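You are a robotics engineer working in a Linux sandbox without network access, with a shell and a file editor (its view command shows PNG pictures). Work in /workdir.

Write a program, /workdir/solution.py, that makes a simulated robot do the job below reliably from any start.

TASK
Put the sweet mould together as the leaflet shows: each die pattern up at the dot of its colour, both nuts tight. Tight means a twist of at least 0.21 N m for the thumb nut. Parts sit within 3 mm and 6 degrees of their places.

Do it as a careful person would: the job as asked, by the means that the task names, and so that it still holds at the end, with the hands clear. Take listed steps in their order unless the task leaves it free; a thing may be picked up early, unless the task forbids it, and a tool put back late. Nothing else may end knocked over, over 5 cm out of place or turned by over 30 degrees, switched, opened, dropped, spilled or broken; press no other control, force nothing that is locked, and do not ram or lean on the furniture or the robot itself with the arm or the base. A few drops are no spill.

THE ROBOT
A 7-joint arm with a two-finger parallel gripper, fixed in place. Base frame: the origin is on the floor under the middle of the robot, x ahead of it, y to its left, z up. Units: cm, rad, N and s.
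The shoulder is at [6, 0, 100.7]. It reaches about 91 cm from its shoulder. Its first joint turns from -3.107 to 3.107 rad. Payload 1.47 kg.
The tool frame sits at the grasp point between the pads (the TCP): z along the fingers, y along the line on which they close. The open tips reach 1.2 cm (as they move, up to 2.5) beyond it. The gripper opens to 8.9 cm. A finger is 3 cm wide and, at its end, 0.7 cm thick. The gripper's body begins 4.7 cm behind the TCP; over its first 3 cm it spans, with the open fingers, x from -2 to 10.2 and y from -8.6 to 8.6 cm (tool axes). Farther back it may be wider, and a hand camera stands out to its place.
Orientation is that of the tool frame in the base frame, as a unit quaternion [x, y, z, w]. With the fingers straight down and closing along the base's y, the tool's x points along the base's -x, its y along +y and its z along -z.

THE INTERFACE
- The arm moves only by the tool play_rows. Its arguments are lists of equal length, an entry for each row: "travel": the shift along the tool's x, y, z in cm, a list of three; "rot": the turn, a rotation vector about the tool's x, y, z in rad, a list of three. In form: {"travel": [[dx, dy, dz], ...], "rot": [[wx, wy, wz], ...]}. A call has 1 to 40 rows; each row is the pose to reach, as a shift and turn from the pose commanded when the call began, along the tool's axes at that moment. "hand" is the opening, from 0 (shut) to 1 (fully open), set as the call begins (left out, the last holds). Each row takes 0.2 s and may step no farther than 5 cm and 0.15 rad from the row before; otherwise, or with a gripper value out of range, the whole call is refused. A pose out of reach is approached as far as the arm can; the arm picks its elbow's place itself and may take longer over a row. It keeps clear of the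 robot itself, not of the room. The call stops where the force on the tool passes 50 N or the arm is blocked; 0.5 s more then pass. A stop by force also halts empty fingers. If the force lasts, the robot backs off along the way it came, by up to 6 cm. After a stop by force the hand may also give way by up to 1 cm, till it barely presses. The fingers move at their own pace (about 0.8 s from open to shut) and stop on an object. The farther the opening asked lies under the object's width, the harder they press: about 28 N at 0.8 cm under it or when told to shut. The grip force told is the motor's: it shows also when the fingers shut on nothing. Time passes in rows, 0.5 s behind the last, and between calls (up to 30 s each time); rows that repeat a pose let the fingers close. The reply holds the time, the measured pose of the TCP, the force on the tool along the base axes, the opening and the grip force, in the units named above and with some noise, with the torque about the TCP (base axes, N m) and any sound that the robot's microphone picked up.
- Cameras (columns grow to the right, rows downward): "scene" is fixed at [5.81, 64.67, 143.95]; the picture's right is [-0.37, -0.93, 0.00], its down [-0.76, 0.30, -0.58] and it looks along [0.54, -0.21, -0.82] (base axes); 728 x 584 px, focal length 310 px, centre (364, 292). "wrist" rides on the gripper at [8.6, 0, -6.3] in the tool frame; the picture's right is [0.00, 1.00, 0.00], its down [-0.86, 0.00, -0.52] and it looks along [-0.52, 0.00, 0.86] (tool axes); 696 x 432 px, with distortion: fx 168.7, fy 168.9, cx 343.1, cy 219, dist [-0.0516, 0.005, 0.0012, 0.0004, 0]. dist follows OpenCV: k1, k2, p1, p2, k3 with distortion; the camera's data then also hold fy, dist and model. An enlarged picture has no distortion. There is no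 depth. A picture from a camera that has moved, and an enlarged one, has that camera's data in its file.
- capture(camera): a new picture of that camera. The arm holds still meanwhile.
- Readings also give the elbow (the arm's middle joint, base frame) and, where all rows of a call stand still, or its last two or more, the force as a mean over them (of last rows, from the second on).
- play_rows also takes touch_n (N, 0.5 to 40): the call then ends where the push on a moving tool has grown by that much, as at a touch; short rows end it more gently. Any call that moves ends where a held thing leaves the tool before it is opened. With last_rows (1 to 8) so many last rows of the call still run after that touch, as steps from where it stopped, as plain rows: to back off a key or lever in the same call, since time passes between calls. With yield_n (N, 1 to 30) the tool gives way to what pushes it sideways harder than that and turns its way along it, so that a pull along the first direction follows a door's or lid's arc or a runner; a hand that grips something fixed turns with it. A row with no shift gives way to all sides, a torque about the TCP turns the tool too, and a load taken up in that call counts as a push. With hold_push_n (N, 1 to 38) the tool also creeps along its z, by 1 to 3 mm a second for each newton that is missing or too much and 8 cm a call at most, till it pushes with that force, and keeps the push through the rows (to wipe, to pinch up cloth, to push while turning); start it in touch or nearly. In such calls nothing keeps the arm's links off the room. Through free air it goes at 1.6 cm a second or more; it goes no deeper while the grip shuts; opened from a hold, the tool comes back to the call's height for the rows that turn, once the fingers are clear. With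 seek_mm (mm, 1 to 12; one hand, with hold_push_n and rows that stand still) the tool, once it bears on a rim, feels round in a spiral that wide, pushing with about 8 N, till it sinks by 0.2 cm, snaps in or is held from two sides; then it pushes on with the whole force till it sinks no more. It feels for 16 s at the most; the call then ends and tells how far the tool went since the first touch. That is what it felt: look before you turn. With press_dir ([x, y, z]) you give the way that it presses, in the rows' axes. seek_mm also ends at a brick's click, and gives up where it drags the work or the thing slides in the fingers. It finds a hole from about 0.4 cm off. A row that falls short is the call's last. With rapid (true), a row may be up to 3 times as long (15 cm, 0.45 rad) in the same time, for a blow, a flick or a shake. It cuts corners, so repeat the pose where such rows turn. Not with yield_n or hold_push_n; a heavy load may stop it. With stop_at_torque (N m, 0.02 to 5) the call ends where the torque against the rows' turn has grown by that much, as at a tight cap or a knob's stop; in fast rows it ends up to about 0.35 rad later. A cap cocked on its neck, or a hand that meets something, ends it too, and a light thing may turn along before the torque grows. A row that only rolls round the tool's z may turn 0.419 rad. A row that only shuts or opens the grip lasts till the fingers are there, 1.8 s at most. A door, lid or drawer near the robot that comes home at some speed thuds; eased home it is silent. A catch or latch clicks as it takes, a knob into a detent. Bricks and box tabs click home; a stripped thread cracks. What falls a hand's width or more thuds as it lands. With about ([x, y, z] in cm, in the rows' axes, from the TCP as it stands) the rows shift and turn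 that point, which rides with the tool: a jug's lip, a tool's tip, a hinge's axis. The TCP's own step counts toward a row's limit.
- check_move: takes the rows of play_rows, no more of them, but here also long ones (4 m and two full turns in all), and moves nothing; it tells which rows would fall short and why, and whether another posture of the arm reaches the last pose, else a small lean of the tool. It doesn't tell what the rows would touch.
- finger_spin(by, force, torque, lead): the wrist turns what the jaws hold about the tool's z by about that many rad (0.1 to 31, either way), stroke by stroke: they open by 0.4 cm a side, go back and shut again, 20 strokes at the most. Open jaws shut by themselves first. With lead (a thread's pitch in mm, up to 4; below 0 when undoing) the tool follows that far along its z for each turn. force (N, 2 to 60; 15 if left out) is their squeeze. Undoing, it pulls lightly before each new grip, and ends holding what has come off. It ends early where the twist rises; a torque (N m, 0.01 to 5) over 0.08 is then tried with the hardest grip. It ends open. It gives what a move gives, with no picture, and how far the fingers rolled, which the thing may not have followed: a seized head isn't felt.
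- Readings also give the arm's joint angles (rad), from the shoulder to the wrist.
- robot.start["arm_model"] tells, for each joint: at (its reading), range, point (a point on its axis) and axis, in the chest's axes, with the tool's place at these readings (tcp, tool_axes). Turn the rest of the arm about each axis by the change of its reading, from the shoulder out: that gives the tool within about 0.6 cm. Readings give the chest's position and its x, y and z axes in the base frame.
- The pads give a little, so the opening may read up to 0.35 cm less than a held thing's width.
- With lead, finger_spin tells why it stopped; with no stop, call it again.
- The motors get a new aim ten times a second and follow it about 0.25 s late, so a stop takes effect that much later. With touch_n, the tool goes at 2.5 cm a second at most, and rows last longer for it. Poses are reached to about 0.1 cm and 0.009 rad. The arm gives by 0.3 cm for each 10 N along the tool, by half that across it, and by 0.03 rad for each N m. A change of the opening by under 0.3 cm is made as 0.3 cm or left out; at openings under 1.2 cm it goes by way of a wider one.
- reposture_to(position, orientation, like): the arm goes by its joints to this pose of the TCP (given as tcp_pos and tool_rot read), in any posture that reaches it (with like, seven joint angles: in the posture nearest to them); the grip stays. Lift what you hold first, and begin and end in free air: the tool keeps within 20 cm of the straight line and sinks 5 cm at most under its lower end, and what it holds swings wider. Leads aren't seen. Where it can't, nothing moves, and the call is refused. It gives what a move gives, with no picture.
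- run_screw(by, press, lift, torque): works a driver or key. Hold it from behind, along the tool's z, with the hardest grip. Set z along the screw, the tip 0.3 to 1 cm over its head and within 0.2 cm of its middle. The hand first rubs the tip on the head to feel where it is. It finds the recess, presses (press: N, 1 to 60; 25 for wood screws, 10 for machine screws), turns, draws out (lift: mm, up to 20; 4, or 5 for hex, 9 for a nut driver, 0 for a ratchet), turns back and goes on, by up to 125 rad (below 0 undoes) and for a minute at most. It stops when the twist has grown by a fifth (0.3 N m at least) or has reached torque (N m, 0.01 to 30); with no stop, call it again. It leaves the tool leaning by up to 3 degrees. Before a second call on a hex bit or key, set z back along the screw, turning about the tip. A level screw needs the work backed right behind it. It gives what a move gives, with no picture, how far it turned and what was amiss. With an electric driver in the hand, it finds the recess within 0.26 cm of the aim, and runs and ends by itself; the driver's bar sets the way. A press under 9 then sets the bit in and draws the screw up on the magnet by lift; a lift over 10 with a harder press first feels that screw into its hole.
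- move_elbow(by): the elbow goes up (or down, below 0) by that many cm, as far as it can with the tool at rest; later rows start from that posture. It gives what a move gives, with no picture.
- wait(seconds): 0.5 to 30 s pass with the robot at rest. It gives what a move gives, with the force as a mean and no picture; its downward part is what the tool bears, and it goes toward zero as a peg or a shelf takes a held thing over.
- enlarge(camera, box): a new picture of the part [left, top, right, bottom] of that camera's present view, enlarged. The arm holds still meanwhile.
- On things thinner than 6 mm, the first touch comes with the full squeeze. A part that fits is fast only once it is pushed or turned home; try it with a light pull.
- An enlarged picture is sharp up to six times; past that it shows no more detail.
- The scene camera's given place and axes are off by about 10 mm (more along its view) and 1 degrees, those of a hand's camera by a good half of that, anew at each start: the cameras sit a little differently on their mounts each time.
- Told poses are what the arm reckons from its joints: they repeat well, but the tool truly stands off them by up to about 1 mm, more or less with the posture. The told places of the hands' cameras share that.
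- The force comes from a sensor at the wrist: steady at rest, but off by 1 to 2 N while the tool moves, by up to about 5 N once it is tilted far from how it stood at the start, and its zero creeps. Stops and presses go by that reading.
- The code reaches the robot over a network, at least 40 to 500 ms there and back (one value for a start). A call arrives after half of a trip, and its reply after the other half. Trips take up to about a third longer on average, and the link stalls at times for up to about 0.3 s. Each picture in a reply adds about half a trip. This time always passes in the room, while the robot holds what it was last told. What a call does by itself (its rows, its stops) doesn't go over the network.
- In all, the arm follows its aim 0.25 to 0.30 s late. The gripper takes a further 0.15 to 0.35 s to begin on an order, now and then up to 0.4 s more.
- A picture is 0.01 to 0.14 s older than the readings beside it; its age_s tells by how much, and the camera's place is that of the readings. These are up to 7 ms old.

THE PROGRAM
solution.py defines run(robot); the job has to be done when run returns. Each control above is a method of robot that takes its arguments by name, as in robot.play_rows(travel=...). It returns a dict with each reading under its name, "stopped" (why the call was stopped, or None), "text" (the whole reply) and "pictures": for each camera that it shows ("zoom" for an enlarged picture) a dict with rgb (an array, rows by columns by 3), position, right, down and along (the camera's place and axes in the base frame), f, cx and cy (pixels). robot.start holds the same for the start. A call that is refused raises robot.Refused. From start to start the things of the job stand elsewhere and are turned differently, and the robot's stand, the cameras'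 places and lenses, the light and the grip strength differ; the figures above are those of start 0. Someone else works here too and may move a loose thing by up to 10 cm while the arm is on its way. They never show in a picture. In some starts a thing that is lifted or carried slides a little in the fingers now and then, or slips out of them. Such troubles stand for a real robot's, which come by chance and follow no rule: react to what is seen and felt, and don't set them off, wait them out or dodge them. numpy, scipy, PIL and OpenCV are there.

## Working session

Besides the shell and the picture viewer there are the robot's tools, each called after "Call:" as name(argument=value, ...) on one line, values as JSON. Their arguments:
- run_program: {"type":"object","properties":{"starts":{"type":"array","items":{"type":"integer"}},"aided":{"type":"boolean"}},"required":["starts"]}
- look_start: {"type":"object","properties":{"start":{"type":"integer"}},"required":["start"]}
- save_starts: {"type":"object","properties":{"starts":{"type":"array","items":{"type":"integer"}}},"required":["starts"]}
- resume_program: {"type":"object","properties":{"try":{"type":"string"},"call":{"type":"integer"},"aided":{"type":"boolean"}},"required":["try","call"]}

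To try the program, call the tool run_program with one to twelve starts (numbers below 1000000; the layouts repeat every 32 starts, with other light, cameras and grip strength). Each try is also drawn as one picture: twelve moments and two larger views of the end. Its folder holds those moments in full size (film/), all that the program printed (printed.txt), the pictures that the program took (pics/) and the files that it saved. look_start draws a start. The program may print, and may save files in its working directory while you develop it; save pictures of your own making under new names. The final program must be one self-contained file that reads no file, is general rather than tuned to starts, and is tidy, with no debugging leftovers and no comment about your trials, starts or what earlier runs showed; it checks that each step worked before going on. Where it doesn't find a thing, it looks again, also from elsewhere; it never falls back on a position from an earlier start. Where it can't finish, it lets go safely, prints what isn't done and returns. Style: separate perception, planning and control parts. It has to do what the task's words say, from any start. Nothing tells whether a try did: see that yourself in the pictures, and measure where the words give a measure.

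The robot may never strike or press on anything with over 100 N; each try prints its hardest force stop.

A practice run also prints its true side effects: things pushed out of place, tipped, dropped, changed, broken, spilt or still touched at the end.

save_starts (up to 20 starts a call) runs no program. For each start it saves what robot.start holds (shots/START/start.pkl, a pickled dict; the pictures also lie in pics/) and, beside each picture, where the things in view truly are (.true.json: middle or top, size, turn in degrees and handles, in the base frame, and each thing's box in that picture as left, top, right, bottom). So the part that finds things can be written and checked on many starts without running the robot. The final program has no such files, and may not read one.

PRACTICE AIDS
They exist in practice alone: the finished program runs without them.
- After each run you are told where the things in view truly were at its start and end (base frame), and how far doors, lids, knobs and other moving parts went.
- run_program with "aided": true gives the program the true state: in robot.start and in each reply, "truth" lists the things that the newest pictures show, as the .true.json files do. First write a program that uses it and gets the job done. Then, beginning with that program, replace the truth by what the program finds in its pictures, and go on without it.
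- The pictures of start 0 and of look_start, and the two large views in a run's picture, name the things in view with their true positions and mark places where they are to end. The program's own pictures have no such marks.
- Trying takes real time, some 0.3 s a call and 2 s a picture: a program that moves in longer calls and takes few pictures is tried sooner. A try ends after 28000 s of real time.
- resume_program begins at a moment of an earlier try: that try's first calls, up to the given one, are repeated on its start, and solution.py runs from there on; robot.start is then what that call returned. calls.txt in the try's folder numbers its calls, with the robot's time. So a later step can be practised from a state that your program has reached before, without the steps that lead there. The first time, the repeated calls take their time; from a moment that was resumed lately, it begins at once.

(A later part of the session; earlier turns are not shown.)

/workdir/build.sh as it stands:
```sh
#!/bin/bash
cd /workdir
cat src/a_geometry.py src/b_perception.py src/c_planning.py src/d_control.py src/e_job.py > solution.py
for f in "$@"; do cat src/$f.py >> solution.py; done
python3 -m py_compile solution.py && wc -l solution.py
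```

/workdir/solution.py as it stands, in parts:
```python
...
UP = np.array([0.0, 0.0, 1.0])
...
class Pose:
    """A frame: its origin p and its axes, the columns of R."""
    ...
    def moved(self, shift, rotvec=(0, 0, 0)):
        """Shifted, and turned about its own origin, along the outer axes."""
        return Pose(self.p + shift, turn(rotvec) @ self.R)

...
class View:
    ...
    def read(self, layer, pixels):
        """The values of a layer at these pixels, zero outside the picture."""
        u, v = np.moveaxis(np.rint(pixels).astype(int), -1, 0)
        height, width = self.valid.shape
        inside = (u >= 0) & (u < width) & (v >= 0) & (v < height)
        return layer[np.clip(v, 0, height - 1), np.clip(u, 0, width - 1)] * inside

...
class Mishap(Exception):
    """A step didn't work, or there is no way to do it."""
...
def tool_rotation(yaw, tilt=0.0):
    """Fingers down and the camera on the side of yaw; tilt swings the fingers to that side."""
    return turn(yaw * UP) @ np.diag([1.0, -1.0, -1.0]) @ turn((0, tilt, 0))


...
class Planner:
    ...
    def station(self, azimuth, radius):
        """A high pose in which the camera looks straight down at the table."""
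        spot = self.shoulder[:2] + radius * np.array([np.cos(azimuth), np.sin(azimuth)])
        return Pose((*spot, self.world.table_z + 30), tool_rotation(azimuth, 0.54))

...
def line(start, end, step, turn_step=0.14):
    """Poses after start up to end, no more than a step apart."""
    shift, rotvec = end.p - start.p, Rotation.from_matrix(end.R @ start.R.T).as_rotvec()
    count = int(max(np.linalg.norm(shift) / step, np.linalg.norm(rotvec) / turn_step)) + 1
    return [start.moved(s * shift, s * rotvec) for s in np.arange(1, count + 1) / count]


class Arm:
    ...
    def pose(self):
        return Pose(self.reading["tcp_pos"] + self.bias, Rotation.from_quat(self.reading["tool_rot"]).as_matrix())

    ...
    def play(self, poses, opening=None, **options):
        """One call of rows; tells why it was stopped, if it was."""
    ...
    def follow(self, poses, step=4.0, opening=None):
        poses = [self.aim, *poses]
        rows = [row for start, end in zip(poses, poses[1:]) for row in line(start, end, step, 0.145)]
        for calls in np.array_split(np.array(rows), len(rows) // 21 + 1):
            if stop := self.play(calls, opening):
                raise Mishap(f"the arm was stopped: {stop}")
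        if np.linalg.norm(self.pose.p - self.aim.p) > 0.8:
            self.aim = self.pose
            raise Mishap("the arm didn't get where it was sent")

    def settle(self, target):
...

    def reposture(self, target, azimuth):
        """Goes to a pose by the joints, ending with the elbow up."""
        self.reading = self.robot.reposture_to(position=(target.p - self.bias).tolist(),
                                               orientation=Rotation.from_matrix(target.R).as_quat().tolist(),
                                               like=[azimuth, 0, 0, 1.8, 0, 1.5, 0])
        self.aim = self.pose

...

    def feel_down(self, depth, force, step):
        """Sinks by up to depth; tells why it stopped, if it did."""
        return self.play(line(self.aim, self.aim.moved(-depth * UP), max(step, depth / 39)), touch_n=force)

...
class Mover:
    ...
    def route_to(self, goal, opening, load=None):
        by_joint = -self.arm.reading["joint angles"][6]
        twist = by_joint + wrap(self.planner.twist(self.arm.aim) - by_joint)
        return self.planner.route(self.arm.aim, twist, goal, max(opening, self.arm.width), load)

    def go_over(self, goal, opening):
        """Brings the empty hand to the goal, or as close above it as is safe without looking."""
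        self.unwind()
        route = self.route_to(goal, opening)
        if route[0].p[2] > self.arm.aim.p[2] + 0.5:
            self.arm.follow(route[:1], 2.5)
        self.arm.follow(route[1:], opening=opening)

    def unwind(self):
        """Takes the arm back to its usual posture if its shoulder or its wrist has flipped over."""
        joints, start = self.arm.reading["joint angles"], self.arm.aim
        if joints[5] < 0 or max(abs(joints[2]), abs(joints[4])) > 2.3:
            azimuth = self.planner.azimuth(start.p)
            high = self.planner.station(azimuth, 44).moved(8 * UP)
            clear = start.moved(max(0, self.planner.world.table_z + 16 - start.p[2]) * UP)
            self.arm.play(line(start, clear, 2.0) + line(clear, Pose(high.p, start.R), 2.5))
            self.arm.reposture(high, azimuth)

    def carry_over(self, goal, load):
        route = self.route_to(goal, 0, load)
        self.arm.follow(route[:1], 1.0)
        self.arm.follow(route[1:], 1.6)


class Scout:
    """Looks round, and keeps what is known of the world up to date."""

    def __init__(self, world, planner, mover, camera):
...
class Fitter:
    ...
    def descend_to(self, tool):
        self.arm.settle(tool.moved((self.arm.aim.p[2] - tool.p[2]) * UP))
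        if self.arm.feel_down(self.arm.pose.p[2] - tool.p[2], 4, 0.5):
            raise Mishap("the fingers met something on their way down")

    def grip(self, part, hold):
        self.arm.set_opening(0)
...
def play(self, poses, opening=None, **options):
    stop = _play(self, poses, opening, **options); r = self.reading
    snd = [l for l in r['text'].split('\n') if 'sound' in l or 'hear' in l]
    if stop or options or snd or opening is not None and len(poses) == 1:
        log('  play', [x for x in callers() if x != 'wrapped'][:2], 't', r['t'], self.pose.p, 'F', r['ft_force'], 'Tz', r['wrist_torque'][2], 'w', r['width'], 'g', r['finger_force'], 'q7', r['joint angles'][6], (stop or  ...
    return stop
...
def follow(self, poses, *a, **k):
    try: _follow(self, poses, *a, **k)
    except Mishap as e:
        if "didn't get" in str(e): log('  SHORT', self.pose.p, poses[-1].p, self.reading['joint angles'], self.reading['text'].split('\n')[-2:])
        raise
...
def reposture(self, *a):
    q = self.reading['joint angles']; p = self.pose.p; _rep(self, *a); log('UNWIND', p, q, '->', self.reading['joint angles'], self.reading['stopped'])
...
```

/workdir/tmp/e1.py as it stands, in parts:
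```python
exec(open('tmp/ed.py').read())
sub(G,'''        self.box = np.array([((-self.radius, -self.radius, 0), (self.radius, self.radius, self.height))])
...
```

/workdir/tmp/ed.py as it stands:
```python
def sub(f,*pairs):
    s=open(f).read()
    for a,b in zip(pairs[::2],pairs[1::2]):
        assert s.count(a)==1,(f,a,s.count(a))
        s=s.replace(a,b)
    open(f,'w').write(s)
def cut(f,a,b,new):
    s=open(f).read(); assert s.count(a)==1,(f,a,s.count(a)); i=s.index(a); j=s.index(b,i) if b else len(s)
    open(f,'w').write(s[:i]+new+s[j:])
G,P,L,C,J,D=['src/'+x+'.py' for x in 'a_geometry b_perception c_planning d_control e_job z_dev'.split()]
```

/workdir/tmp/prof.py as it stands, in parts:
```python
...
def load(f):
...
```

```bash
cd /workdir; awk '{print}' runs/026_start46/joints.txt | cut -c1-140 | grep -v "settle\|set_opening\|torque\|feel_down" | head -75
```

```text
   4.0 go_over/look_down          az  1.34 r 45.0 z 104.2 tw -0.01 lean 0.54 | q1-az -0.31 q2 -0.48 q3  0.29 q4  2.48 q5  0.25 q6  0.61 q7 -
   6.7 go_over/look_down          az  1.25 r 45.0 z 103.8 tw -0.00 lean 0.54 | q1-az -0.28 q2 -0.47 q3  0.26 q4  2.48 q5  0.23 q6  0.59 q7 -
  11.9 go_over/measure_base       az  1.32 r 60.3 z  89.0 tw  1.03 lean 0.35 | q1-az -0.05 q2  0.73 q3  0.25 q4  1.23 q5 -0.44 q6  1.45 q7 -
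  14.7 go_over/measure_base       az  1.08 r 54.2 z  90.2 tw  1.10 lean 0.00 | q1-az -0.26 q2  0.31 q3  0.29 q4  1.85 q5 -0.10 q6  0.99 q7 -
  16.8 go_over/measure_base       az  1.25 r 58.2 z  89.0 tw  0.00 lean 0.00 | q1-az -0.14 q2  0.45 q3  0.16 q4  1.67 q5 -0.08 q6  1.03 q7  
  18.9 go_over/measure_base       az  1.40 r 63.5 z  90.1 tw -1.11 lean 0.00 | q1-az -0.03 q2  0.63 q3  0.04 q4  1.34 q5 -0.03 q6  1.17 q7  
  20.7 go_over/measure_base       az  1.40 r 63.5 z  90.9 tw -1.11 lean 0.00 | q1-az -0.04 q2  0.62 q3  0.04 q4  1.33 q5 -0.03 q6  1.19 q7  
  22.6 go_over/measure_base       az  1.18 r 60.3 z  94.8 tw -1.04 lean 0.35 | q1-az -0.16 q2  0.69 q3  0.07 q4  1.11 q5  0.23 q6  1.55 q7  
  25.1 go_over/look_down          az  1.18 r 60.3 z  95.3 tw -1.04 lean 0.35 | q1-az -0.16 q2  0.69 q3  0.07 q4  1.10 q5  0.23 q6  1.56 q7  
  28.7 go_over/look_down          az  1.25 r 35.9 z 103.8 tw  0.00 lean 0.54 | q1-az  0.04 q2 -0.83 q3 -0.04 q4  2.72 q5 -0.05 q6  0.72 q7  
  31.1 go_over/look_down          az  1.55 r 45.0 z 103.8 tw -0.01 lean 0.54 | q1-az -0.06 q2 -0.46 q3  0.06 q4  2.49 q5  0.05 q6  0.57 q7 -
  36.3 go_over/look_down          az  0.95 r 44.9 z 103.8 tw -0.00 lean 0.55 | q1-az  0.17 q2 -0.47 q3 -0.16 q4  2.49 q5 -0.13 q6  0.57 q7  
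  43.6 go_over/pick               az  1.63 r 63.7 z  84.8 tw -0.05 lean 0.00 | q1-az -0.11 q2  0.69 q3  0.15 q4  1.41 q5 -0.11 q6  1.04 q7  
  55.1 carry_over/transport       az  1.62 r 63.7 z  79.0 tw -0.05 lean 0.00 | q1-az -0.11 q2  0.77 q3  0.15 q4  1.45 q5 -0.13 q6  0.93 q7  
  59.5 carry_over/transport       az  1.33 r 60.5 z  81.8 tw  1.03 lean 0.00 | q1-az -0.20 q2  0.63 q3  0.25 q4  1.62 q5 -0.19 q6  0.92 q7 -
  77.0 feel_round/set_down        az  1.33 r 60.6 z  79.3 tw  1.08 lean 0.01 | q1-az -0.23 q2  0.68 q3  0.27 q4  1.62 q5 -0.21 q6  0.87 q7 -
  79.2 rise/seat                  az  1.33 r 60.6 z  82.7 tw  1.08 lean 0.01 | q1-az -0.24 q2  0.63 q3  0.29 q4  1.60 q5 -0.20 q6  0.95 q7 -
  80.4 go_over/look_down          az  1.33 r 60.6 z  84.9 tw  1.08 lean 0.01 | q1-az -0.24 q2  0.60 q3  0.30 q4  1.58 q5 -0.19 q6  0.99 q7 -
  83.8 go_over/look_down          az  1.25 r 36.1 z 103.7 tw -0.00 lean 0.54 | q1-az -0.40 q2 -0.87 q3  0.34 q4  2.70 q5  0.45 q6  0.78 q7 -
  89.7 go_over/pick               az  1.75 r 65.2 z  84.8 tw  1.13 lean 0.01 | q1-az -0.32 q2  0.79 q3  0.47 q4  1.31 q5 -0.36 q6  1.12 q7 -
 104.3 carry_over/transport       az  1.76 r 65.2 z  79.1 tw  1.13 lean 0.01 | q1-az -0.31 q2  0.88 q3  0.45 q4  1.34 q5 -0.39 q6  1.01 q7 -
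 107.5 carry_over/transport       az  1.53 r 56.7 z  82.0 tw  1.10 lean 0.00 | q1-az -0.39 q2  0.55 q3  0.45 q4  1.79 q5 -0.30 q6  0.87 q7 -
 110.5 carry_over/transport       az  1.25 r 58.0 z  81.8 tw  1.11 lean 0.00 | q1-az -0.28 q2  0.57 q3  0.32 q4  1.74 q5 -0.22 q6  0.87 q7 -
 126.3 rise/seat                  az  1.25 r 58.0 z  82.9 tw  1.11 lean 0.00 | q1-az -0.29 q2  0.55 q3  0.34 q4  1.74 q5 -0.22 q6  0.90 q7 -
 127.5 go_over/look_down          az  1.25 r 58.0 z  84.9 tw  1.11 lean 0.00 | q1-az -0.30 q2  0.52 q3  0.35 q4  1.72 q5 -0.21 q6  0.94 q7 -
 130.5 go_over/look_down          az  1.25 r 35.9 z 103.8 tw -0.01 lean 0.54 | q1-az -0.46 q2 -0.90 q3  0.38 q4  2.69 q5  0.52 q6  0.81 q7 -
 136.5 go_over/pick               az  1.59 r 69.8 z  84.9 tw -1.85 lean 0.00 | q1-az -0.23 q2  1.03 q3  0.50 q4  0.89 q5 -0.44 q6  1.30 q7  
 151.4 carry_over/transport       az  1.59 r 69.9 z  79.0 tw -1.85 lean 0.00 | q1-az -0.23 q2  1.09 q3  0.47 q4  0.94 q5 -0.45 q6  1.19 q7  
 154.6 carry_over/transport       az  1.45 r 56.2 z  81.9 tw -1.97 lean 0.00 | q1-az -0.46 q2  0.54 q3  0.52 q4  1.83 q5 -0.35 q6  0.86 q7  
 157.8 carry_over/transport       az  1.16 r 55.7 z  83.3 tw -1.94 lean 0.01 | q1-az -0.38 q2  0.48 q3  0.42 q4  1.84 q5 -0.25 q6  0.87 q7  
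 167.5 feel_round/set_down        az  1.16 r 55.7 z  79.3 tw -1.94 lean 0.01 | q1-az -0.38 q2  0.56 q3  0.42 q4  1.86 q5 -0.30 q6  0.78 q7  
 169.9 rise/seat                  az  1.16 r 55.7 z  82.8 tw -1.94 lean 0.00 | q1-az -0.39 q2  0.49 q3  0.44 q4  1.85 q5 -0.27 q6  0.85 q7  
 171.0 go_over/look_down          az  1.16 r 55.8 z  84.8 tw -1.94 lean 0.01 | q1-az -0.40 q2  0.46 q3  0.45 q4  1.83 q5 -0.25 q6  0.90 q7  
 175.4 go_over/look_down          az  1.25 r 36.0 z 103.8 tw  0.00 lean 0.55 | q1-az -0.07 q2 -0.83 q3  0.07 q4  2.72 q5  0.09 q6  0.71 q7 -
 179.8 go_over/pick               az  1.27 r 44.9 z  84.4 tw  1.24 lean 0.01 | q1-az  0.21 q2  0.12 q3 -0.21 q4  2.29 q5  0.04 q6  0.75 q7 -
 192.4 carry_over/transport       az  1.27 r 44.8 z  78.3 tw  1.23 lean 0.01 | q1-az  0.22 q2  0.26 q3 -0.22 q4  2.32 q5  0.11 q6  0.57 q7 -
 196.0 carry_over/transport       az  1.25 r 58.0 z  85.7 tw  1.11 lean 0.01 | q1-az  0.20 q2  0.50 q3 -0.24 q4  1.71 q5  0.14 q6  0.96 q7 -
 208.7 rise/seat                  az  1.25 r 58.0 z  83.2 tw  1.11 lean 0.01 | q1-az  0.17 q2  0.53 q3 -0.21 q4  1.73 q5  0.14 q6  0.90 q7 -
 209.9 go_over/look_down          az  1.25 r 57.9 z  85.0 tw  1.11 lean 0.01 | q1-az  0.17 q2  0.50 q3 -0.21 q4  1.72 q5  0.13 q6  0.94 q7 -
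 213.0 go_over/look_down          az  1.25 r 36.0 z 104.0 tw  0.00 lean 0.54 | q1-az -0.02 q2 -0.83 q3  0.02 q4  2.71 q5  0.03 q6  0.72 q7 -
 217.6 go_over/pick               az  0.78 r 46.1 z  85.1 tw  1.05 lean 0.01 | q1-az  0.48 q2  0.15 q3 -0.48 q4  2.24 q5  0.09 q6  0.78 q7 -
 232.7 carry_over/transport       az  0.79 r 46.0 z  78.0 tw  1.05 lean 0.01 | q1-az  0.48 q2  0.33 q3 -0.47 q4  2.27 q5  0.25 q6  0.60 q7 -
 236.9 carry_over/transport       az  1.36 r 46.4 z  77.9 tw  0.78 lean 0.01 | q1-az  0.26 q2  0.32 q3 -0.26 q4  2.26 q5  0.14 q6  0.59 q7 -
 241.1 carry_over/transport       az  1.40 r 63.2 z  85.2 tw  0.96 lean 0.00 | q1-az  0.16 q2  0.68 q3 -0.22 q4  1.42 q5  0.16 q6  1.06 q7 -
 248.8 rise/seat                  az  1.40 r 63.2 z  86.8 tw  0.96 lean 0.01 | q1-az  0.15 q2  0.66 q3 -0.21 q4  1.41 q5  0.14 q6  1.10 q7 -
 252.0 go_over/screw_down         az  1.40 r 63.2 z  85.9 tw  1.51 lean 0.00 | q1-az  0.07 q2  0.66 q3 -0.09 q4  1.42 q5  0.06 q6  1.06 q7 -
 255.6 roll/grip_nut              az  1.40 r 63.3 z  83.3 tw  1.50 lean 0.00 | q1-az  0.08 q2  0.69 q3 -0.11 q4  1.45 q5  0.08 q6  1.01 q7 -
 262.6 roll/run_down              az  1.40 r 63.3 z  83.3 tw -1.50 lean 0.01 | q1-az  0.46 q2  0.81 q3 -0.65 q4  1.43 q5  0.53 q6  1.09 q7  
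 266.0 roll/grip_nut              az  1.40 r 63.3 z  83.3 tw  1.51 lean 0.00 | q1-az  0.09 q2  0.69 q3 -0.12 q4  1.45 q5  0.09 q6  1.00 q7 -
 272.6 roll/run_down              az  1.40 r 63.3 z  83.2 tw -1.50 lean 0.00 | q1-az  0.45 q2  0.80 q3 -0.63 q4  1.42 q5  0.50 q6  1.08 q7  
 276.1 roll/grip_nut              az  1.40 r 63.2 z  83.2 tw  1.51 lean 0.00 | q1-az  0.08 q2  0.69 q3 -0.11 q4  1.45 q5  0.08 q6  1.00 q7 -
 286.4 roll/run_down              az  1.40 r 63.3 z  83.2 tw -1.50 lean 0.00 | q1-az  0.47 q2  0.81 q3 -0.66 q4  1.43 q5  0.53 q6  1.09 q7  
 289.8 roll/grip_nut              az  1.40 r 63.4 z  83.2 tw  1.51 lean 0.00 | q1-az  0.07 q2  0.70 q3 -0.10 q4  1.44 q5  0.07 q6  1.00 q7 -
 297.8 roll/run_down              az  1.40 r 63.3 z  83.1 tw -1.50 lean 0.00 | q1-az  0.46 q2  0.81 q3 -0.66 q4  1.43 q5  0.53 q6  1.09 q7  
 301.2 roll/grip_nut              az  1.40 r 63.3 z  83.1 tw  1.51 lean 0.01 | q1-az  0.07 q2  0.70 q3 -0.09 q4  1.44 q5  0.07 q6  1.00 q7 -
 308.0 roll/run_down              az  1.40 r 63.3 z  83.0 tw -1.50 lean 0.00 | q1-az  0.47 q2  0.81 q3 -0.66 q4  1.43 q5  0.53 q6  1.08 q7  
 311.9 roll/grip_nut              az  1.40 r 63.3 z  83.0 tw  1.50 lean 0.00 | q1-az  0.06 q2  0.70 q3 -0.08 q4  1.45 q5  0.06 q6  1.00 q7 -
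 318.9 roll/run_down              az  1.40 r 63.3 z  83.0 tw -1.50 lean 0.00 | q1-az  0.46 q2  0.80 q3 -0.64 q4  1.44 q5  0.51 q6  1.07 q7  
 322.3 roll/grip_nut              az  1.40 r 63.2 z  82.9 tw  1.51 lean 0.01 | q1-az  0.08 q2  0.70 q3 -0.11 q4  1.45 q5  0.08 q6  1.00 q7 -
 330.9 roll/run_down              az  1.40 r 63.3 z  82.9 tw -1.50 lean 0.01 | q1-az  0.47 q2  0.82 q3 -0.66 q4  1.43 q5  0.54 q6  1.09 q7  
 334.5 roll/grip_nut              az  1.40 r 63.3 z  82.9 tw  1.51 lean 0.01 | q1-az  0.06 q2  0.70 q3 -0.09 q4  1.44 q5  0.07 q6  1.00 q7 -
 344.3 roll/run_down              az  1.40 r 63.3 z  82.9 tw -1.50 lean 0.00 | q1-az  0.47 q2  0.81 q3 -0.66 q4  1.43 q5  0.53 q6  1.08 q7  
 348.2 roll/grip_nut              az  1.40 r 63.3 z  82.9 tw  1.51 lean 0.00 | q1-az  0.07 q2  0.70 q3 -0.09 q4  1.45 q5  0.07 q6  0.99 q7 -
 355.4 roll/run_down              az  1.40 r 63.3 z  82.8 tw -1.50 lean 0.00 | q1-az  0.45 q2  0.81 q3 -0.64 q4  1.44 q5  0.51 q6  1.07 q7  
 359.0 roll/grip_nut              az  1.40 r 63.2 z  82.8 tw  1.50 lean 0.01 | q1-az  0.08 q2  0.70 q3 -0.10 q4  1.45 q5  0.08 q6  1.00 q7 -
 366.1 roll/run_down              az  1.40 r 63.3 z  82.7 tw -1.50 lean 0.01 | q1-az  0.46 q2  0.81 q3 -0.65 q4  1.43 q5  0.53 q6  1.08 q7  
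 369.7 roll/grip_nut              az  1.40 r 63.2 z  82.8 tw  1.51 lean 0.01 | q1-az  0.09 q2  0.70 q3 -0.12 q4  1.45 q5  0.09 q6  1.00 q7 -
 379.9 roll/run_down              az  1.40 r 63.3 z  82.6 tw -1.50 lean 0.01 | q1-az  0.45 q2  0.81 q3 -0.64 q4  1.43 q5  0.52 q6  1.07 q7  
 383.4 roll/grip_nut              az  1.40 r 63.3 z  82.7 tw  1.50 lean 0.00 | q1-az  0.08 q2  0.70 q3 -0.11 q4  1.45 q5  0.09 q6  1.00 q7 -
 391.2 roll/run_down              az  1.40 r 63.3 z  82.6 tw -1.50 lean 0.01 | q1-az  0.46 q2  0.82 q3 -0.66 q4  1.43 q5  0.53 q6  1.08 q7  
 394.6 roll/grip_nut              az  1.40 r 63.3 z  82.6 tw  1.51 lean 0.01 | q1-az  0.07 q2  0.71 q3 -0.09 q4  1.45 q5  0.07 q6  1.00 q7 -
 401.2 roll/run_down              az  1.40 r 63.2 z  82.6 tw -0.31 lean 0.00 | q1-az  0.31 q2  0.75 q3 -0.42 q4  1.45 q5  0.33 q6  1.02 q7  
 404.5 roll/grip_nut              az  1.40 r 63.3 z  82.6 tw  1.50 lean 0.01 | q1-az  0.07 q2  0.70 q3 -0.09 q4  1.46 q5  0.06 q6  0.98 q7 -
 409.3 roll/tighten               az  1.40 r 63.3 z  82.6 tw  1.47 lean 0.00 | q1-az  0.07 q2  0.70 q3 -0.09 q4  1.45 q5  0.07 q6  0.99 q7 -
 410.1 roll/tighten               az  1.40 r 63.3 z  82.6 tw  1.44 lean 0.00 | q1-az  0.07 q2  0.71 q3 -0.10 q4  1.45 q5  0.07 q6  0.99 q7 -
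```

```bash
cd /workdir; grep -v "settle\|set_opening\|torque\|feel_down\|roll/" runs/026_start46/joints.txt | cut -c1-170 | awk '$1>412' | head -30; echo; grep -n SHORT runs/026_start46/log.txt | cut -c1-140 | head -3;  echo; grep -v "settle\|set_opening\|torque\|feel_down\|roll/" runs/026_start35/joints.txt | awk '{for(i=1;i<=NF;i++) if($i=="q1-az") v=$(i+1); if (v>0.8||v<-0.8) print}' | cut -c1-170 | head -30
```

```text
 436.9 rise/screw_down            az  1.40 r 63.3 z  86.1 tw  0.44 lean 0.01 | q1-az  0.21 q2  0.68 q3 -0.29 q4  1.42 q5  0.20 q6  1.07 q7 -0.56 elbow [6.7, 22.3, 120.4]
 438.0 go_over/look_down          az  1.40 r 63.3 z  87.6 tw  0.44 lean 0.01 | q1-az  0.21 q2  0.66 q3 -0.29 q4  1.40 q5  0.19 q6  1.11 q7 -0.55 elbow [6.78, 22.01, 120.7
 441.2 go_over/look_down          az  1.25 r 35.9 z 103.7 tw -0.00 lean 0.54 | q1-az  0.21 q2 -0.85 q3 -0.19 q4  2.72 q5 -0.25 q6  0.73 q7  0.19 elbow [4.91, -18.61, 123.
 446.4 go_over/pick               az  0.43 r 44.5 z  84.8 tw  1.66 lean 0.00 | q1-az  1.87 q2 -0.36 q3 -1.84 q4  2.28 q5 -0.48 q6  0.83 q7 -1.31 elbow [17.4, -5.3, 127.69
 460.4 carry_over/transport       az  0.43 r 44.5 z  78.0 tw  1.66 lean 0.00 | q1-az  2.10 q2 -0.50 q3 -2.10 q4  2.29 q5 -0.70 q6  0.70 q7 -1.16 elbow [22.0, -5.9, 125.1]
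 463.9 carry_over/transport       az  0.81 r 50.1 z  78.5 tw  1.44 lean 0.00 | q1-az  2.15 q2 -0.73 q3 -2.07 q4  2.06 q5 -0.86 q6  0.89 q7 -0.86 elbow [27.91, 0.58, 120.8
 467.1 carry_over/transport       az  1.03 r 53.2 z  85.5 tw  1.31 lean 0.00 | q1-az  2.03 q2 -1.22 q3 -1.57 q4  1.84 q5 -1.24 q6  1.48 q7 -0.58 elbow [33.9, 3.11, 110.7]
 472.4 carry_over/let_go          az  1.03 r 53.2 z  85.4 tw  1.31 lean 0.00 | q1-az  2.03 q2 -1.22 q3 -1.57 q4  1.84 q5 -1.24 q6  1.48 q7 -0.58 elbow [33.9, 3.11, 110.7]
 475.2 carry_over/let_go          az  0.94 r 50.4 z  78.0 tw  1.40 lean 0.00 | q1-az  1.97 q2 -1.30 q3 -1.68 q4  2.00 q5 -1.36 q6  1.37 q7 -0.61 elbow [34.81, -1.49, 108.
 480.8 go_over/look_down          az  0.94 r 50.4 z  84.9 tw  1.40 lean 0.00 | q1-az  1.95 q2 -1.21 q3 -1.55 q4  1.97 q5 -1.23 q6  1.45 q7 -0.64 elbow [33.8, -1.9, 111.19
 483.8 go_over/look_down          az  1.25 r 36.0 z 103.8 tw -0.00 lean 0.55 | q1-az  1.05 q2 -1.22 q3 -0.72 q4  2.63 q5 -1.04 q6  1.21 q7  0.79 elbow [25.89, -17.2, 114.
 486.1 go_over/look_down          az  1.55 r 45.1 z 103.9 tw -0.00 lean 0.54 | q1-az  1.19 q2 -0.89 q3 -0.94 q4  2.40 q5 -1.04 q6  0.98 q7  0.73 elbow [26.7, -4.41, 121.6
 490.4 go_over/look_down          az  0.94 r 45.0 z 103.8 tw -0.00 lean 0.54 | q1-az  1.32 q2 -1.03 q3 -0.97 q4  2.38 q5 -1.17 q6  1.14 q7  0.81 elbow [24.5, -15.4, 118.2
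 494.9 go_over/inspect            az  0.90 r 51.7 z  88.9 tw -0.91 lean 0.15 | q1-az  2.03 q2 -0.84 q3 -1.78 q4  1.82 q5 -0.72 q6  1.28 q7  1.37 elbow [29.2, 0.31, 119.39
 497.5 go_over/inspect            az  0.94 r 52.0 z  88.0 tw  0.18 lean 0.15 | q1-az  2.12 q2 -1.10 q3 -1.62 q4  1.71 q5 -1.04 q6  1.59 q7  0.47 elbow [32.6, 3.08, 113.7]
 498.5 go_over/look_down          az  0.94 r 52.0 z  89.7 tw  0.18 lean 0.15 | q1-az  2.12 q2 -1.10 q3 -1.59 q4  1.69 q5 -1.03 q6  1.63 q7  0.47 elbow [32.51, 3.11, 113.9
 501.1 go_over/look_down          az  1.25 r 35.9 z 103.7 tw  0.01 lean 0.54 | q1-az  1.17 q2 -1.31 q3 -0.74 q4  2.62 q5 -1.12 q6  1.33 q7  0.84 elbow [28.78, -15.42, 112
 503.5 go_over/look_down          az  1.55 r 45.0 z 103.7 tw  0.00 lean 0.54 | q1-az  1.26 q2 -0.97 q3 -0.96 q4  2.40 q5 -1.12 q6  1.07 q7  0.78 elbow [28.6, -3.3, 119.8]
 507.6 go_over/look_down          az  0.95 r 45.0 z 103.7 tw  0.00 lean 0.54 | q1-az  1.39 q2 -1.12 q3 -0.98 q4  2.38 q5 -1.23 q6  1.22 q7  0.83 elbow [26.4, -15.09, 116.
 512.3 go_over/inspect            az  0.90 r 51.7 z  88.9 tw -0.90 lean 0.14 | q1-az  2.01 q2 -0.94 q3 -1.70 q4  1.80 q5 -0.83 q6  1.35 q7  1.43 elbow [30.69, -0.3, 117.2
 514.9 go_over/inspect            az  0.94 r 52.1 z  88.1 tw  0.14 lean 0.15 | q1-az  2.12 q2 -1.11 q3 -1.62 q4  1.71 q5 -1.04 q6  1.59 q7  0.51 elbow [32.59, 3.0, 113.59
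 515.8 go_over/look_down          az  0.94 r 52.0 z  89.7 tw  0.14 lean 0.15 | q1-az  2.12 q2 -1.10 q3 -1.58 q4  1.69 q5 -1.04 q6  1.64 q7  0.52 elbow [32.51, 3.01, 113.8
 518.4 go_over/look_down          az  1.25 r 35.9 z 103.8 tw -0.00 lean 0.54 | q1-az  1.18 q2 -1.31 q3 -0.74 q4  2.62 q5 -1.13 q6  1.34 q7  0.85 elbow [28.99, -15.21, 111
 520.8 go_over/look_down          az  1.55 r 45.0 z 103.7 tw  0.00 lean 0.53 | q1-az  1.22 q2 -0.93 q3 -0.95 q4  2.40 q5 -1.07 q6  1.03 q7  0.75 elbow [27.71, -3.77, 120.
 525.0 go_over/look_down          az  0.95 r 45.0 z 103.8 tw  0.01 lean 0.53 | q1-az  1.36 q2 -1.07 q3 -0.98 q4  2.38 q5 -1.20 q6  1.18 q7  0.82 elbow [25.5, -15.1, 117.4
 529.7 go_over/inspect            az  0.90 r 51.7 z  88.8 tw -0.90 lean 0.15 | q1-az  2.03 q2 -0.90 q3 -1.74 q4  1.80 q5 -0.78 q6  1.33 q7  1.40 elbow [30.1, 0.18, 118.2]
 532.5 go_over/inspect            az  0.94 r 51.9 z  88.1 tw  0.24 lean 0.14 | q1-az  2.12 q2 -1.19 q3 -1.54 q4  1.72 q5 -1.13 q6  1.67 q7  0.46 elbow [33.5, 3.0, 111.68]
 533.3 go_over/look_down          az  0.94 r 51.8 z  89.6 tw  0.24 lean 0.14 | q1-az  2.12 q2 -1.13 q3 -1.56 q4  1.71 q5 -1.07 q6  1.66 q7  0.44 elbow [32.79, 3.02, 113.3
 535.9 go_over/look_down          az  1.24 r 35.9 z 103.9 tw  0.00 lean 0.54 | q1-az  1.20 q2 -1.33 q3 -0.75 q4  2.61 q5 -1.13 q6  1.36 q7  0.85 elbow [29.41, -15.01, 111
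 538.5 go_over/look_down          az  1.55 r 45.0 z 103.9 tw  0.00 lean 0.54 | q1-az  1.26 q2 -0.97 q3 -0.96 q4  2.39 q5 -1.11 q6  1.07 q7  0.78 elbow [28.71, -3.3, 119.7

272:  SHORT [33.44  45.584 85.548] [31.845 47.492 85.461] [3.063, -1.222, -1.566, 1.845, -1.236, 1.482, -0.583] ['chest position: [-0.01, -0
292:  SHORT [36.822 41.88  88.05 ] [36.158 42.541 87.661] [3.06, -1.103, -1.618, 1.71, -1.04, 1.595, 0.469] ['chest position: [-0.01, -0.01,
308:  SHORT [36.892 41.916 88.093] [36.127 42.562 87.661] [3.058, -1.107, -1.616, 1.709, -1.042, 1.595, 0.513] ['chest position: [-0.01, -0.
```

```bash
cd /workdir; grep -n "SHORT\|UNWIND" runs/026_start35/log.txt | cut -c1-240; grep -v "settle\|set_opening\|torque\|feel_down\|roll/" runs/026_start35/joints.txt | cut -c1-150 | awk '$1>250 && $1<480' | head -50
```

```text
220:  SHORT [ 19.628  33.171 103.473] [ 20.298  33.025 103.935] [1.285, -0.838, -0.075, 2.721, -0.152, 0.724, 0.187] ['chest position: [-0.01, -0.01, 100.7]', 'chest axes: [[1.0, 0.0, 0.0], [0.0, 1.0, 0.0], [0.0, 0.0, 1.0]]']
 252.9 rise/seat                  az  1.07 r 54.0 z  83.0 tw -1.86 lean 0.01 | q1-az -0.10 q2  0.41 q3  0.11 q4  1.92 q5 -0.06 q6  0.83 q7  1.90 elbow
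 254.4 go_over/look_down          az  1.07 r 54.1 z  85.0 tw -1.86 lean 0.01 | q1-az -0.10 q2  0.37 q3  0.11 q4  1.90 q5 -0.05 q6  0.88 q7  1.90 elbow
 258.6 go_over/look_down          az  1.17 r 36.0 z 103.9 tw -0.01 lean 0.54 | q1-az  0.15 q2 -0.84 q3 -0.13 q4  2.71 q5 -0.18 q6  0.73 q7  0.15 elbow
 264.0 go_over/pick               az  1.33 r 42.4 z  84.6 tw  1.06 lean 0.00 | q1-az  0.52 q2  0.04 q3 -0.52 q4  2.38 q5  0.03 q6  0.73 q7 -1.09 elbow
 277.2 carry_over/transport       az  1.33 r 42.4 z  78.4 tw  1.06 lean 0.00 | q1-az  0.53 q2  0.21 q3 -0.51 q4  2.41 q5  0.20 q6  0.56 q7 -1.20 elbow
 280.9 carry_over/transport       az  1.16 r 55.9 z  85.8 tw  1.19 lean 0.01 | q1-az  0.46 q2  0.47 q3 -0.53 q4  1.80 q5  0.28 q6  0.95 q7 -1.38 elbow
 309.2 feel_round/set_down        az  1.16 r 55.9 z  79.7 tw  1.18 lean 0.01 | q1-az  0.36 q2  0.55 q3 -0.40 q4  1.85 q5  0.27 q6  0.79 q7 -1.35 elbow
 311.9 rise/seat                  az  1.16 r 55.6 z  82.7 tw  1.13 lean 0.01 | q1-az  0.38 q2  0.49 q3 -0.41 q4  1.85 q5  0.24 q6  0.86 q7 -1.29 elbow
 313.3 go_over/look_down          az  1.16 r 55.6 z  84.3 tw  1.13 lean 0.01 | q1-az  0.38 q2  0.46 q3 -0.42 q4  1.84 q5  0.22 q6  0.89 q7 -1.28 elbow
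 316.6 go_over/look_down          az  1.18 r 35.9 z 103.5 tw -0.07 lean 0.54 | q1-az  0.10 q2 -0.84 q3 -0.07 q4  2.72 q5 -0.15 q6  0.72 q7  0.19 elbow
 317.5 go_over/look_down          az  1.16 r 36.0 z 104.0 tw  0.00 lean 0.54 | q1-az  0.14 q2 -0.84 q3 -0.11 q4  2.70 q5 -0.15 q6  0.74 q7  0.12 elbow
 320.9 go_over/look_down          az  1.46 r 45.0 z 103.9 tw  0.00 lean 0.53 | q1-az  0.07 q2 -0.46 q3 -0.06 q4  2.48 q5 -0.06 q6  0.59 q7  0.05 elbow
 325.9 go_over/look_down          az  0.86 r 45.1 z 104.1 tw  0.01 lean 0.54 | q1-az  0.27 q2 -0.48 q3 -0.25 q4  2.48 q5 -0.22 q6  0.60 q7  0.15 elbow
 331.9 go_over/pick               az  0.88 r 39.0 z  85.2 tw  0.96 lean 0.01 | q1-az  0.57 q2 -0.10 q3 -0.57 q4  2.49 q5 -0.08 q6  0.74 q7 -0.89 elbow
 347.0 carry_over/transport       az  0.88 r 39.0 z  78.1 tw  0.96 lean 0.00 | q1-az  0.55 q2  0.12 q3 -0.53 q4  2.54 q5  0.12 q6  0.51 q7 -1.04 elbow
 349.4 carry_over/transport       az  1.18 r 38.8 z  78.1 tw  0.82 lean 0.01 | q1-az  0.38 q2  0.11 q3 -0.36 q4  2.54 q5  0.07 q6  0.51 q7 -0.86 elbow
 351.0 go_over/look_down          az  1.18 r 38.8 z  85.2 tw  0.82 lean 0.01 | q1-az  0.36 q2 -0.09 q3 -0.36 q4  2.49 q5 -0.06 q6  0.73 q7 -0.77 elbow
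 353.7 go_over/look_down          az  1.16 r 36.0 z 103.9 tw -0.00 lean 0.54 | q1-az  0.09 q2 -0.83 q3 -0.07 q4  2.71 q5 -0.10 q6  0.73 q7  0.08 elbow
 356.9 go_over/look_down          az  1.46 r 45.0 z 103.9 tw -0.01 lean 0.54 | q1-az -0.02 q2 -0.47 q3  0.02 q4  2.49 q5  0.00 q6  0.58 q7  0.01 elbow
 361.7 go_over/look_down          az  0.86 r 45.0 z 103.9 tw -0.01 lean 0.54 | q1-az  0.19 q2 -0.47 q3 -0.18 q4  2.48 q5 -0.15 q6  0.58 q7  0.11 elbow
 366.9 go_over/inspect            az  1.06 r 37.8 z  89.1 tw -1.06 lean 0.15 | q1-az -0.10 q2 -0.14 q3  0.04 q4  2.41 q5  0.16 q6  0.96 q7  0.90 elbow
 370.4 go_over/inspect            az  1.12 r 38.7 z  87.8 tw  0.44 lean 0.15 | q1-az -0.09 q2 -0.05 q3  0.12 q4  2.34 q5 -0.07 q6  0.99 q7 -0.37 elbow
 373.9 go_over/inspect            az  1.15 r 36.0 z  87.7 tw  2.00 lean 0.15 | q1-az  0.10 q2 -0.27 q3 -0.03 q4  2.61 q5 -0.22 q6  0.76 q7 -1.77 elbow
 387.2 go_over/pick               az  1.10 r 36.9 z  84.9 tw  0.72 lean 0.00 | q1-az -0.02 q2 -0.15 q3  0.02 q4  2.57 q5  0.00 q6  0.72 q7 -0.72 elbow
 402.8 carry_over/transport       az  1.10 r 36.8 z  78.2 tw  0.73 lean 0.00 | q1-az -0.03 q2  0.04 q3  0.04 q4  2.62 q5 -0.01 q6  0.48 q7 -0.72 elbow
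 406.5 carry_over/transport       az  1.48 r 50.3 z  78.2 tw  0.64 lean 0.00 | q1-az -0.15 q2  0.40 q3  0.15 q4  2.10 q5 -0.10 q6  0.65 q7 -0.57 elbow
 410.1 carry_over/transport       az  1.33 r 60.6 z  85.6 tw  1.03 lean 0.00 | q1-az -0.12 q2  0.57 q3  0.15 q4  1.58 q5 -0.09 q6  1.00 q7 -0.97 elbow
 422.1 rise/seat                  az  1.32 r 60.7 z  86.9 tw  1.03 lean 0.00 | q1-az -0.12 q2  0.56 q3  0.16 q4  1.57 q5 -0.09 q6  1.03 q7 -0.97 elbow
 425.2 go_over/screw_down         az  1.32 r 60.6 z  85.9 tw  1.50 lean 0.00 | q1-az -0.20 q2  0.57 q3  0.25 q4  1.58 q5 -0.15 q6  1.00 q7 -1.40 elbow
```

```bash
cd /workdir; python3 - <<'E'
import json,glob,numpy as np
for s in range(16):
    f=glob.glob(f'shots/{s}/**/*scene*.true.json',recursive=True)
    T=json.load(open(f[0]))
    T=T if isinstance(T,list) else T.get('things',T)
    out=[]
    for t in T:
        c=t.get('centre') or t.get('middle')
        if c: out.append((np.hypot(c[0]-6,c[1]),np.arctan2(c[1],c[0]-6),t['name'].split()[-1]))
    print(s,' '.join('%s %.0f/%.2f'%(n,r,a) for r,a,n in sorted(out)))
E
```

```text
0 pusher 48/1.08 pusher 51/0.64 nut 56/0.50 nut 57/0.68 pusher 60/0.37 die 62/1.35 die 69/1.44 plate 70/0.87 die 80/1.30
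1 plate 40/0.92 nut 41/0.50 pusher 45/0.26 die 49/1.33 die 57/1.61 nut 58/0.56 die 58/1.34 pusher 61/0.47 pusher 61/0.92 leaflet 79/0.86
2 pusher 41/0.12 nut 46/-0.15 plate 47/0.51 nut 48/-0.25 pusher 54/0.01 pusher 55/-0.19 posy 60/-0.67 die 63/0.79 die 69/0.85 die 70/0.62
3 nut 37/0.72 nut 39/0.88 plate 42/1.33 pusher 49/0.63 die 58/1.50 pusher 61/0.84 die 61/1.60 pusher 66/1.11 die 75/1.37 leaflet 80/0.97
4 pusher 42/0.94 nut 48/0.53 plate 50/1.33 nut 51/0.81 pusher 58/0.56 posy 62/0.12 die 64/1.55 pusher 65/0.70 die 68/1.69 die 80/1.42
5 pusher 40/0.53 plate 44/0.93 nut 48/0.51 nut 52/0.30 die 53/1.36 die 62/1.34 pusher 63/0.69 die 65/1.55 pusher 67/0.42
6 nut 33/-0.19 pusher 37/-0.43 die 39/0.39 pusher 45/-0.19 nut 45/-0.70 die 51/0.92 die 52/0.64 pusher 55/-0.36 plate 58/0.25
7 plate 38/0.95 pusher 43/0.48 nut 44/0.26 die 45/1.43 nut 50/0.39 die 58/1.21 pusher 59/0.41 die 67/1.22 pusher 70/0.26
8 nut 40/0.69 plate 48/0.93 die 50/1.27 nut 50/0.59 pusher 56/0.43 die 56/1.45 pusher 66/0.75 pusher 69/1.00 die 70/1.26
9 nut 42/0.48 plate 46/0.92 nut 52/0.45 die 56/1.32 pusher 56/0.59 pusher 59/0.28 die 64/1.50 pusher 68/0.83 die 74/1.25
10 nut 38/0.43 plate 40/0.95 nut 51/0.12 pusher 52/0.53 pusher 55/0.27 die 57/1.44 pusher 62/0.73 die 66/1.48 die 67/1.30
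11 pusher 34/0.76 plate 40/1.28 pusher 41/0.31 nut 42/0.63 nut 49/0.47 pusher 54/0.71 die 62/1.17 posy 62/-0.11 die 67/1.38 die 72/1.56
12 plate 44/0.28 pusher 44/-0.24 nut 53/-0.30 nut 53/-0.06 pusher 62/-0.29 die 67/0.58 die 69/0.92 pusher 69/0.27 die 72/0.71
13 plate 47/0.94 nut 49/0.18 pusher 51/0.54 die 57/1.37 nut 64/0.60 die 65/1.28 pusher 66/0.73 die 68/1.14 pusher 74/0.40
14 pusher 42/0.57 nut 45/0.43 plate 45/1.27 nut 46/0.79 pusher 59/0.73 die 64/1.62 die 65/1.75 pusher 70/0.92 die 70/1.59 leaflet 78/1.27
15 plate 36/0.77 nut 44/0.33 die 46/1.40 pusher 48/0.05 die 49/1.63 nut 55/0.33 die 56/1.28 pusher 63/0.31 pusher 65/0.42 leaflet 67/0.89
```

```bash
cd /workdir; sed -n 185,222p runs/026_start35/log.txt | cut -c1-230; awk '$1>279 && $1<318' runs/026_start35/joints.txt | cut -c1-90; grep -c feel_round runs/02[56]*/log.txt
```

```text
transfer t 258.6 plate[16.354 41.062 75.435]
  transfer cpu 0.3 w 5.4 open 6.8 twists 1.07 1.19 reach 30.1
pick t 258.6 plate[16.354 41.062 75.435]
route t 258.6
  route cpu 0.1 None
  see d035_finds_plate.jpg OK 0.93 [16.292 41.02  75.435] lean 0.000 truth-err [ 0.09 -0.18 -0.06] tilt 0
  settle 0.09 0.04
  play ['play', 'feel_down'] t 269.2 [16.329 41.103 79.859] F [-0.2, 0.0, -0.1] Tz 0.0 w 6.84 g 0.0 q7 -1.169  []
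  see d036_finds_plate.jpg OK 0.92 [16.29  41.022 75.435] lean 0.000 truth-err [ 0.09 -0.18 -0.06] tilt 0
  settle 0.06
  play ['play', 'feel_down'] t 272.6 [16.287 41.068 77.123] F [-0.2, -0.2, 0.2] Tz -0.02 w 6.84 g 0.1 q7 -1.237  []
  play ['play', 'set_opening'] t 274.6 [16.227 41.108 77.133] F [-0.5, -1.2, 2.7] Tz 0.14 w 5.39 g 27.6 q7 -1.236  []
  see d037_finds_plate.jpg OK 0.88 [16.27  41.01  75.435] lean 0.000 truth-err [ 0.17 -0.09 -0.06] tilt 0
  pick cpu 0.5 [-0.094 -0.054  3.244]
route t 274.6 plate[16.27  41.01  75.435]
  route cpu 1.2 n 12 top 8.7 bow 0.7
set_down t 280.9
line_up t 280.9
  see d038_inhand.jpg OK 0.84 [28.18  51.218 84.061] lean 0.004 truth-err [ 0.08 -0.18 -0.04] tilt 0
  inhand change [-0.011  0.037 -0.022] [-0.002 -0.002 -0.001]
  settle 0.01
  see d039_inhand.jpg OK 0.84 [28.241 51.265 83.189] lean 0.003 truth-err [ 0.14 -0.13 -0.01] tilt 0
  inhand change [ 0.015 -0.029  0.012] [0.001 0.002 0.001]
  settle 0.05
  see d040_inhand.jpg OK 0.86 [28.237 51.272 83.207] lean 0.003 truth-err [ 0.14 -0.13  0.01] tilt 0
  inhand change [-0.002  0.026 -0.018] [-0.002 -0.001 -0.   ]
  settle 0.04
  line_up cpu 0.9 (array([-0.092, -0.02 ,  3.217]), array([ 0.029, -0.024,  4.972]))
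  play ['play', 'feel_down'] t 290.3 [28.195 51.4   82.664] F [-0.9, -0.2, -1.6] Tz 0.12 w 5.39 g 28.3 q7 -1.386 stopped in row 19: the force on the tool changed by as much as was ask []
  play ['play', 'feel_round'] t 309.2 [28.185 51.29  79.704] F [1.8, 0.9, 5.8] Tz 1.24 w 5.43 g 27.5 q7 -1.347  []
  play ['play', 'set_opening'] t 310.9 [28.185 51.27  79.704] F [-0.1, 0.0, 0.2] Tz 0.0 w 6.84 g 0.0 q7 -1.347  []
  see d041_measure_plate.jpg OK 0.86 [28.218 51.242 78.264] lean 0.000 truth-err [ 0.12 -0.16 -0.04] tilt 0
install t 311.9 thumb nut[20.801 58.733 81.385]
route t 311.9
  route cpu 0.1 None
  SHORT [ 19.628  33.171 103.473] [ 20.298  33.025 103.935] [1.285, -0.838, -0.075, 2.721, -0.152, 0.724, 0.187] ['chest position: [-0.01, -0.01, 100.7]', 'chest axes: [[1.0, 0.0, 0.0], [0.0, 1.0, 0.0], [0.0, 0.0, 1.0]]']
install MISHAP the arm didn't get where it was sent
let_go t 316.6
 280.9 carry_over/transport       az  1.16 r 55.9 z  85.8 tw  1.19 lean 0.01 | q1-az  0.46
 282.6 settle/settle              az  1.16 r 56.0 z  84.9 tw  1.18 lean 0.01 | q1-az  0.45
 284.2 settle/settle              az  1.16 r 56.0 z  84.9 tw  1.18 lean 0.01 | q1-az  0.46
 285.8 settle/settle              az  1.16 r 56.0 z  84.9 tw  1.18 lean 0.01 | q1-az  0.46
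 290.3 feel_down/set_down         az  1.16 r 56.0 z  82.7 tw  1.18 lean 0.01 | q1-az  0.43
 309.2 feel_round/set_down        az  1.16 r 55.9 z  79.7 tw  1.18 lean 0.01 | q1-az  0.36
 310.9 set_opening/set_down       az  1.16 r 55.9 z  79.7 tw  1.18 lean 0.01 | q1-az  0.36
 311.9 rise/seat                  az  1.16 r 55.6 z  82.7 tw  1.13 lean 0.01 | q1-az  0.38
 313.3 go_over/look_down          az  1.16 r 55.6 z  84.3 tw  1.13 lean 0.01 | q1-az  0.38
 316.6 go_over/look_down          az  1.18 r 35.9 z 103.5 tw -0.07 lean 0.54 | q1-az  0.10
 317.5 go_over/look_down          az  1.16 r 36.0 z 104.0 tw  0.00 lean 0.54 | q1-az  0.14
runs/025_start32/log.txt:0
runs/025_start35/log.txt:0
runs/025_start37/log.txt:0
runs/025_start38/log.txt:2
runs/025_start41/log.txt:0
runs/025_start43/log.txt:0
runs/025_start44/log.txt:0
runs/025_start46/log.txt:4
runs/026_start32/log.txt:0
runs/026_start35/log.txt:3
runs/026_start46/log.txt:2
```

```bash
cd /workdir; python3 - <<'E'
exec(open('tmp/ed.py').read())
cut(J,'    def go_over(self, goal, opening):','    def carry_over','''    def go_over(self, goal, opening):
        """Brings the empty hand to the goal, or as close above it as is safe without looking."""
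        for _ in range(2):
            if self.is_wound_up():
                self.unwind(goal)
            route = self.route_to(goal, opening)
            if route[0].p[2] > self.arm.aim.p[2] + 0.5:
                self.arm.follow(route[:1], 2.5)
            self.arm.follow(route[1:], opening=opening)
            if not self.is_wound_up():
                break

    def is_wound_up(self):
        """Whether the elbow has swung out or the wrist has flipped over, which leads joints to their limits."""
        joints = self.arm.reading["joint angles"]
        return abs(joints[0] - self.planner.azimuth(self.arm.aim.p)) > 0.8 or joints[5] < 0 or abs(joints[4]) > 2.3

    def unwind(self, goal):
        """Takes the arm back to its usual posture, high over the table and facing the goal."""
        planner, start = self.planner, self.arm.aim
        azimuth, twist = planner.azimuth(goal.p), planner.twist(goal)
        clear = start.moved(max(0, planner.world.table_z + 16 - start.p[2]) * UP)
        here, there = (planner.station(planner.azimuth(pose.p), 44).p + 8 * UP for pose in (start, goal))
        self.arm.play(line(start, clear, 2.0) + line(clear, Pose(here, start.R), 2.5))
        self.arm.reposture(Pose(there, tool_rotation(azimuth + twist)), [azimuth, 0, 0, 1.8, 0, 1.5, -twist])

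''')
cut(C,'    def reposture(self, target, azimuth):','    def feel_down','''    def reposture(self, target, joints):
        """Goes to a pose by the joints, ending with them as near to these as may be."""
        self.reading = self.robot.reposture_to(position=(target.p - self.bias).tolist(),
                                               orientation=Rotation.from_matrix(target.R).as_quat().tolist(), like=joints)
        self.aim = self.pose

    def rise(self, height):
        """Rises into free air, and takes the pose there for the aim: work in touch may have shifted that."""
        self.follow(3 * [self.aim.moved(height * UP)], 2.0)
        self.aim = self.pose

''')
sub(J,'''            raise Mishap("the fingers met something on their way down")
''','''            raise Mishap("the fingers met something on their way down")
        self.arm.check_arrival()
''')
sub(C,'''                raise Mishap(f"the arm was stopped: {stop}")
        if np''','''                raise Mishap(f"the arm was stopped: {stop}")
        self.check_arrival()

    def check_arrival(self):
        if np''')
E
./build.sh z_dev; grep -n "def check_arrival" -A5 solution.py
```

```text
1818 solution.py
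1136:    def check_arrival(self):
1137-        if np.linalg.norm(self.pose.p - self.aim.p) > 0.8:
1138-            self.aim = self.pose
1139-            raise Mishap("the arm didn't get where it was sent")
1140-
1141-    def settle(self, target):
```

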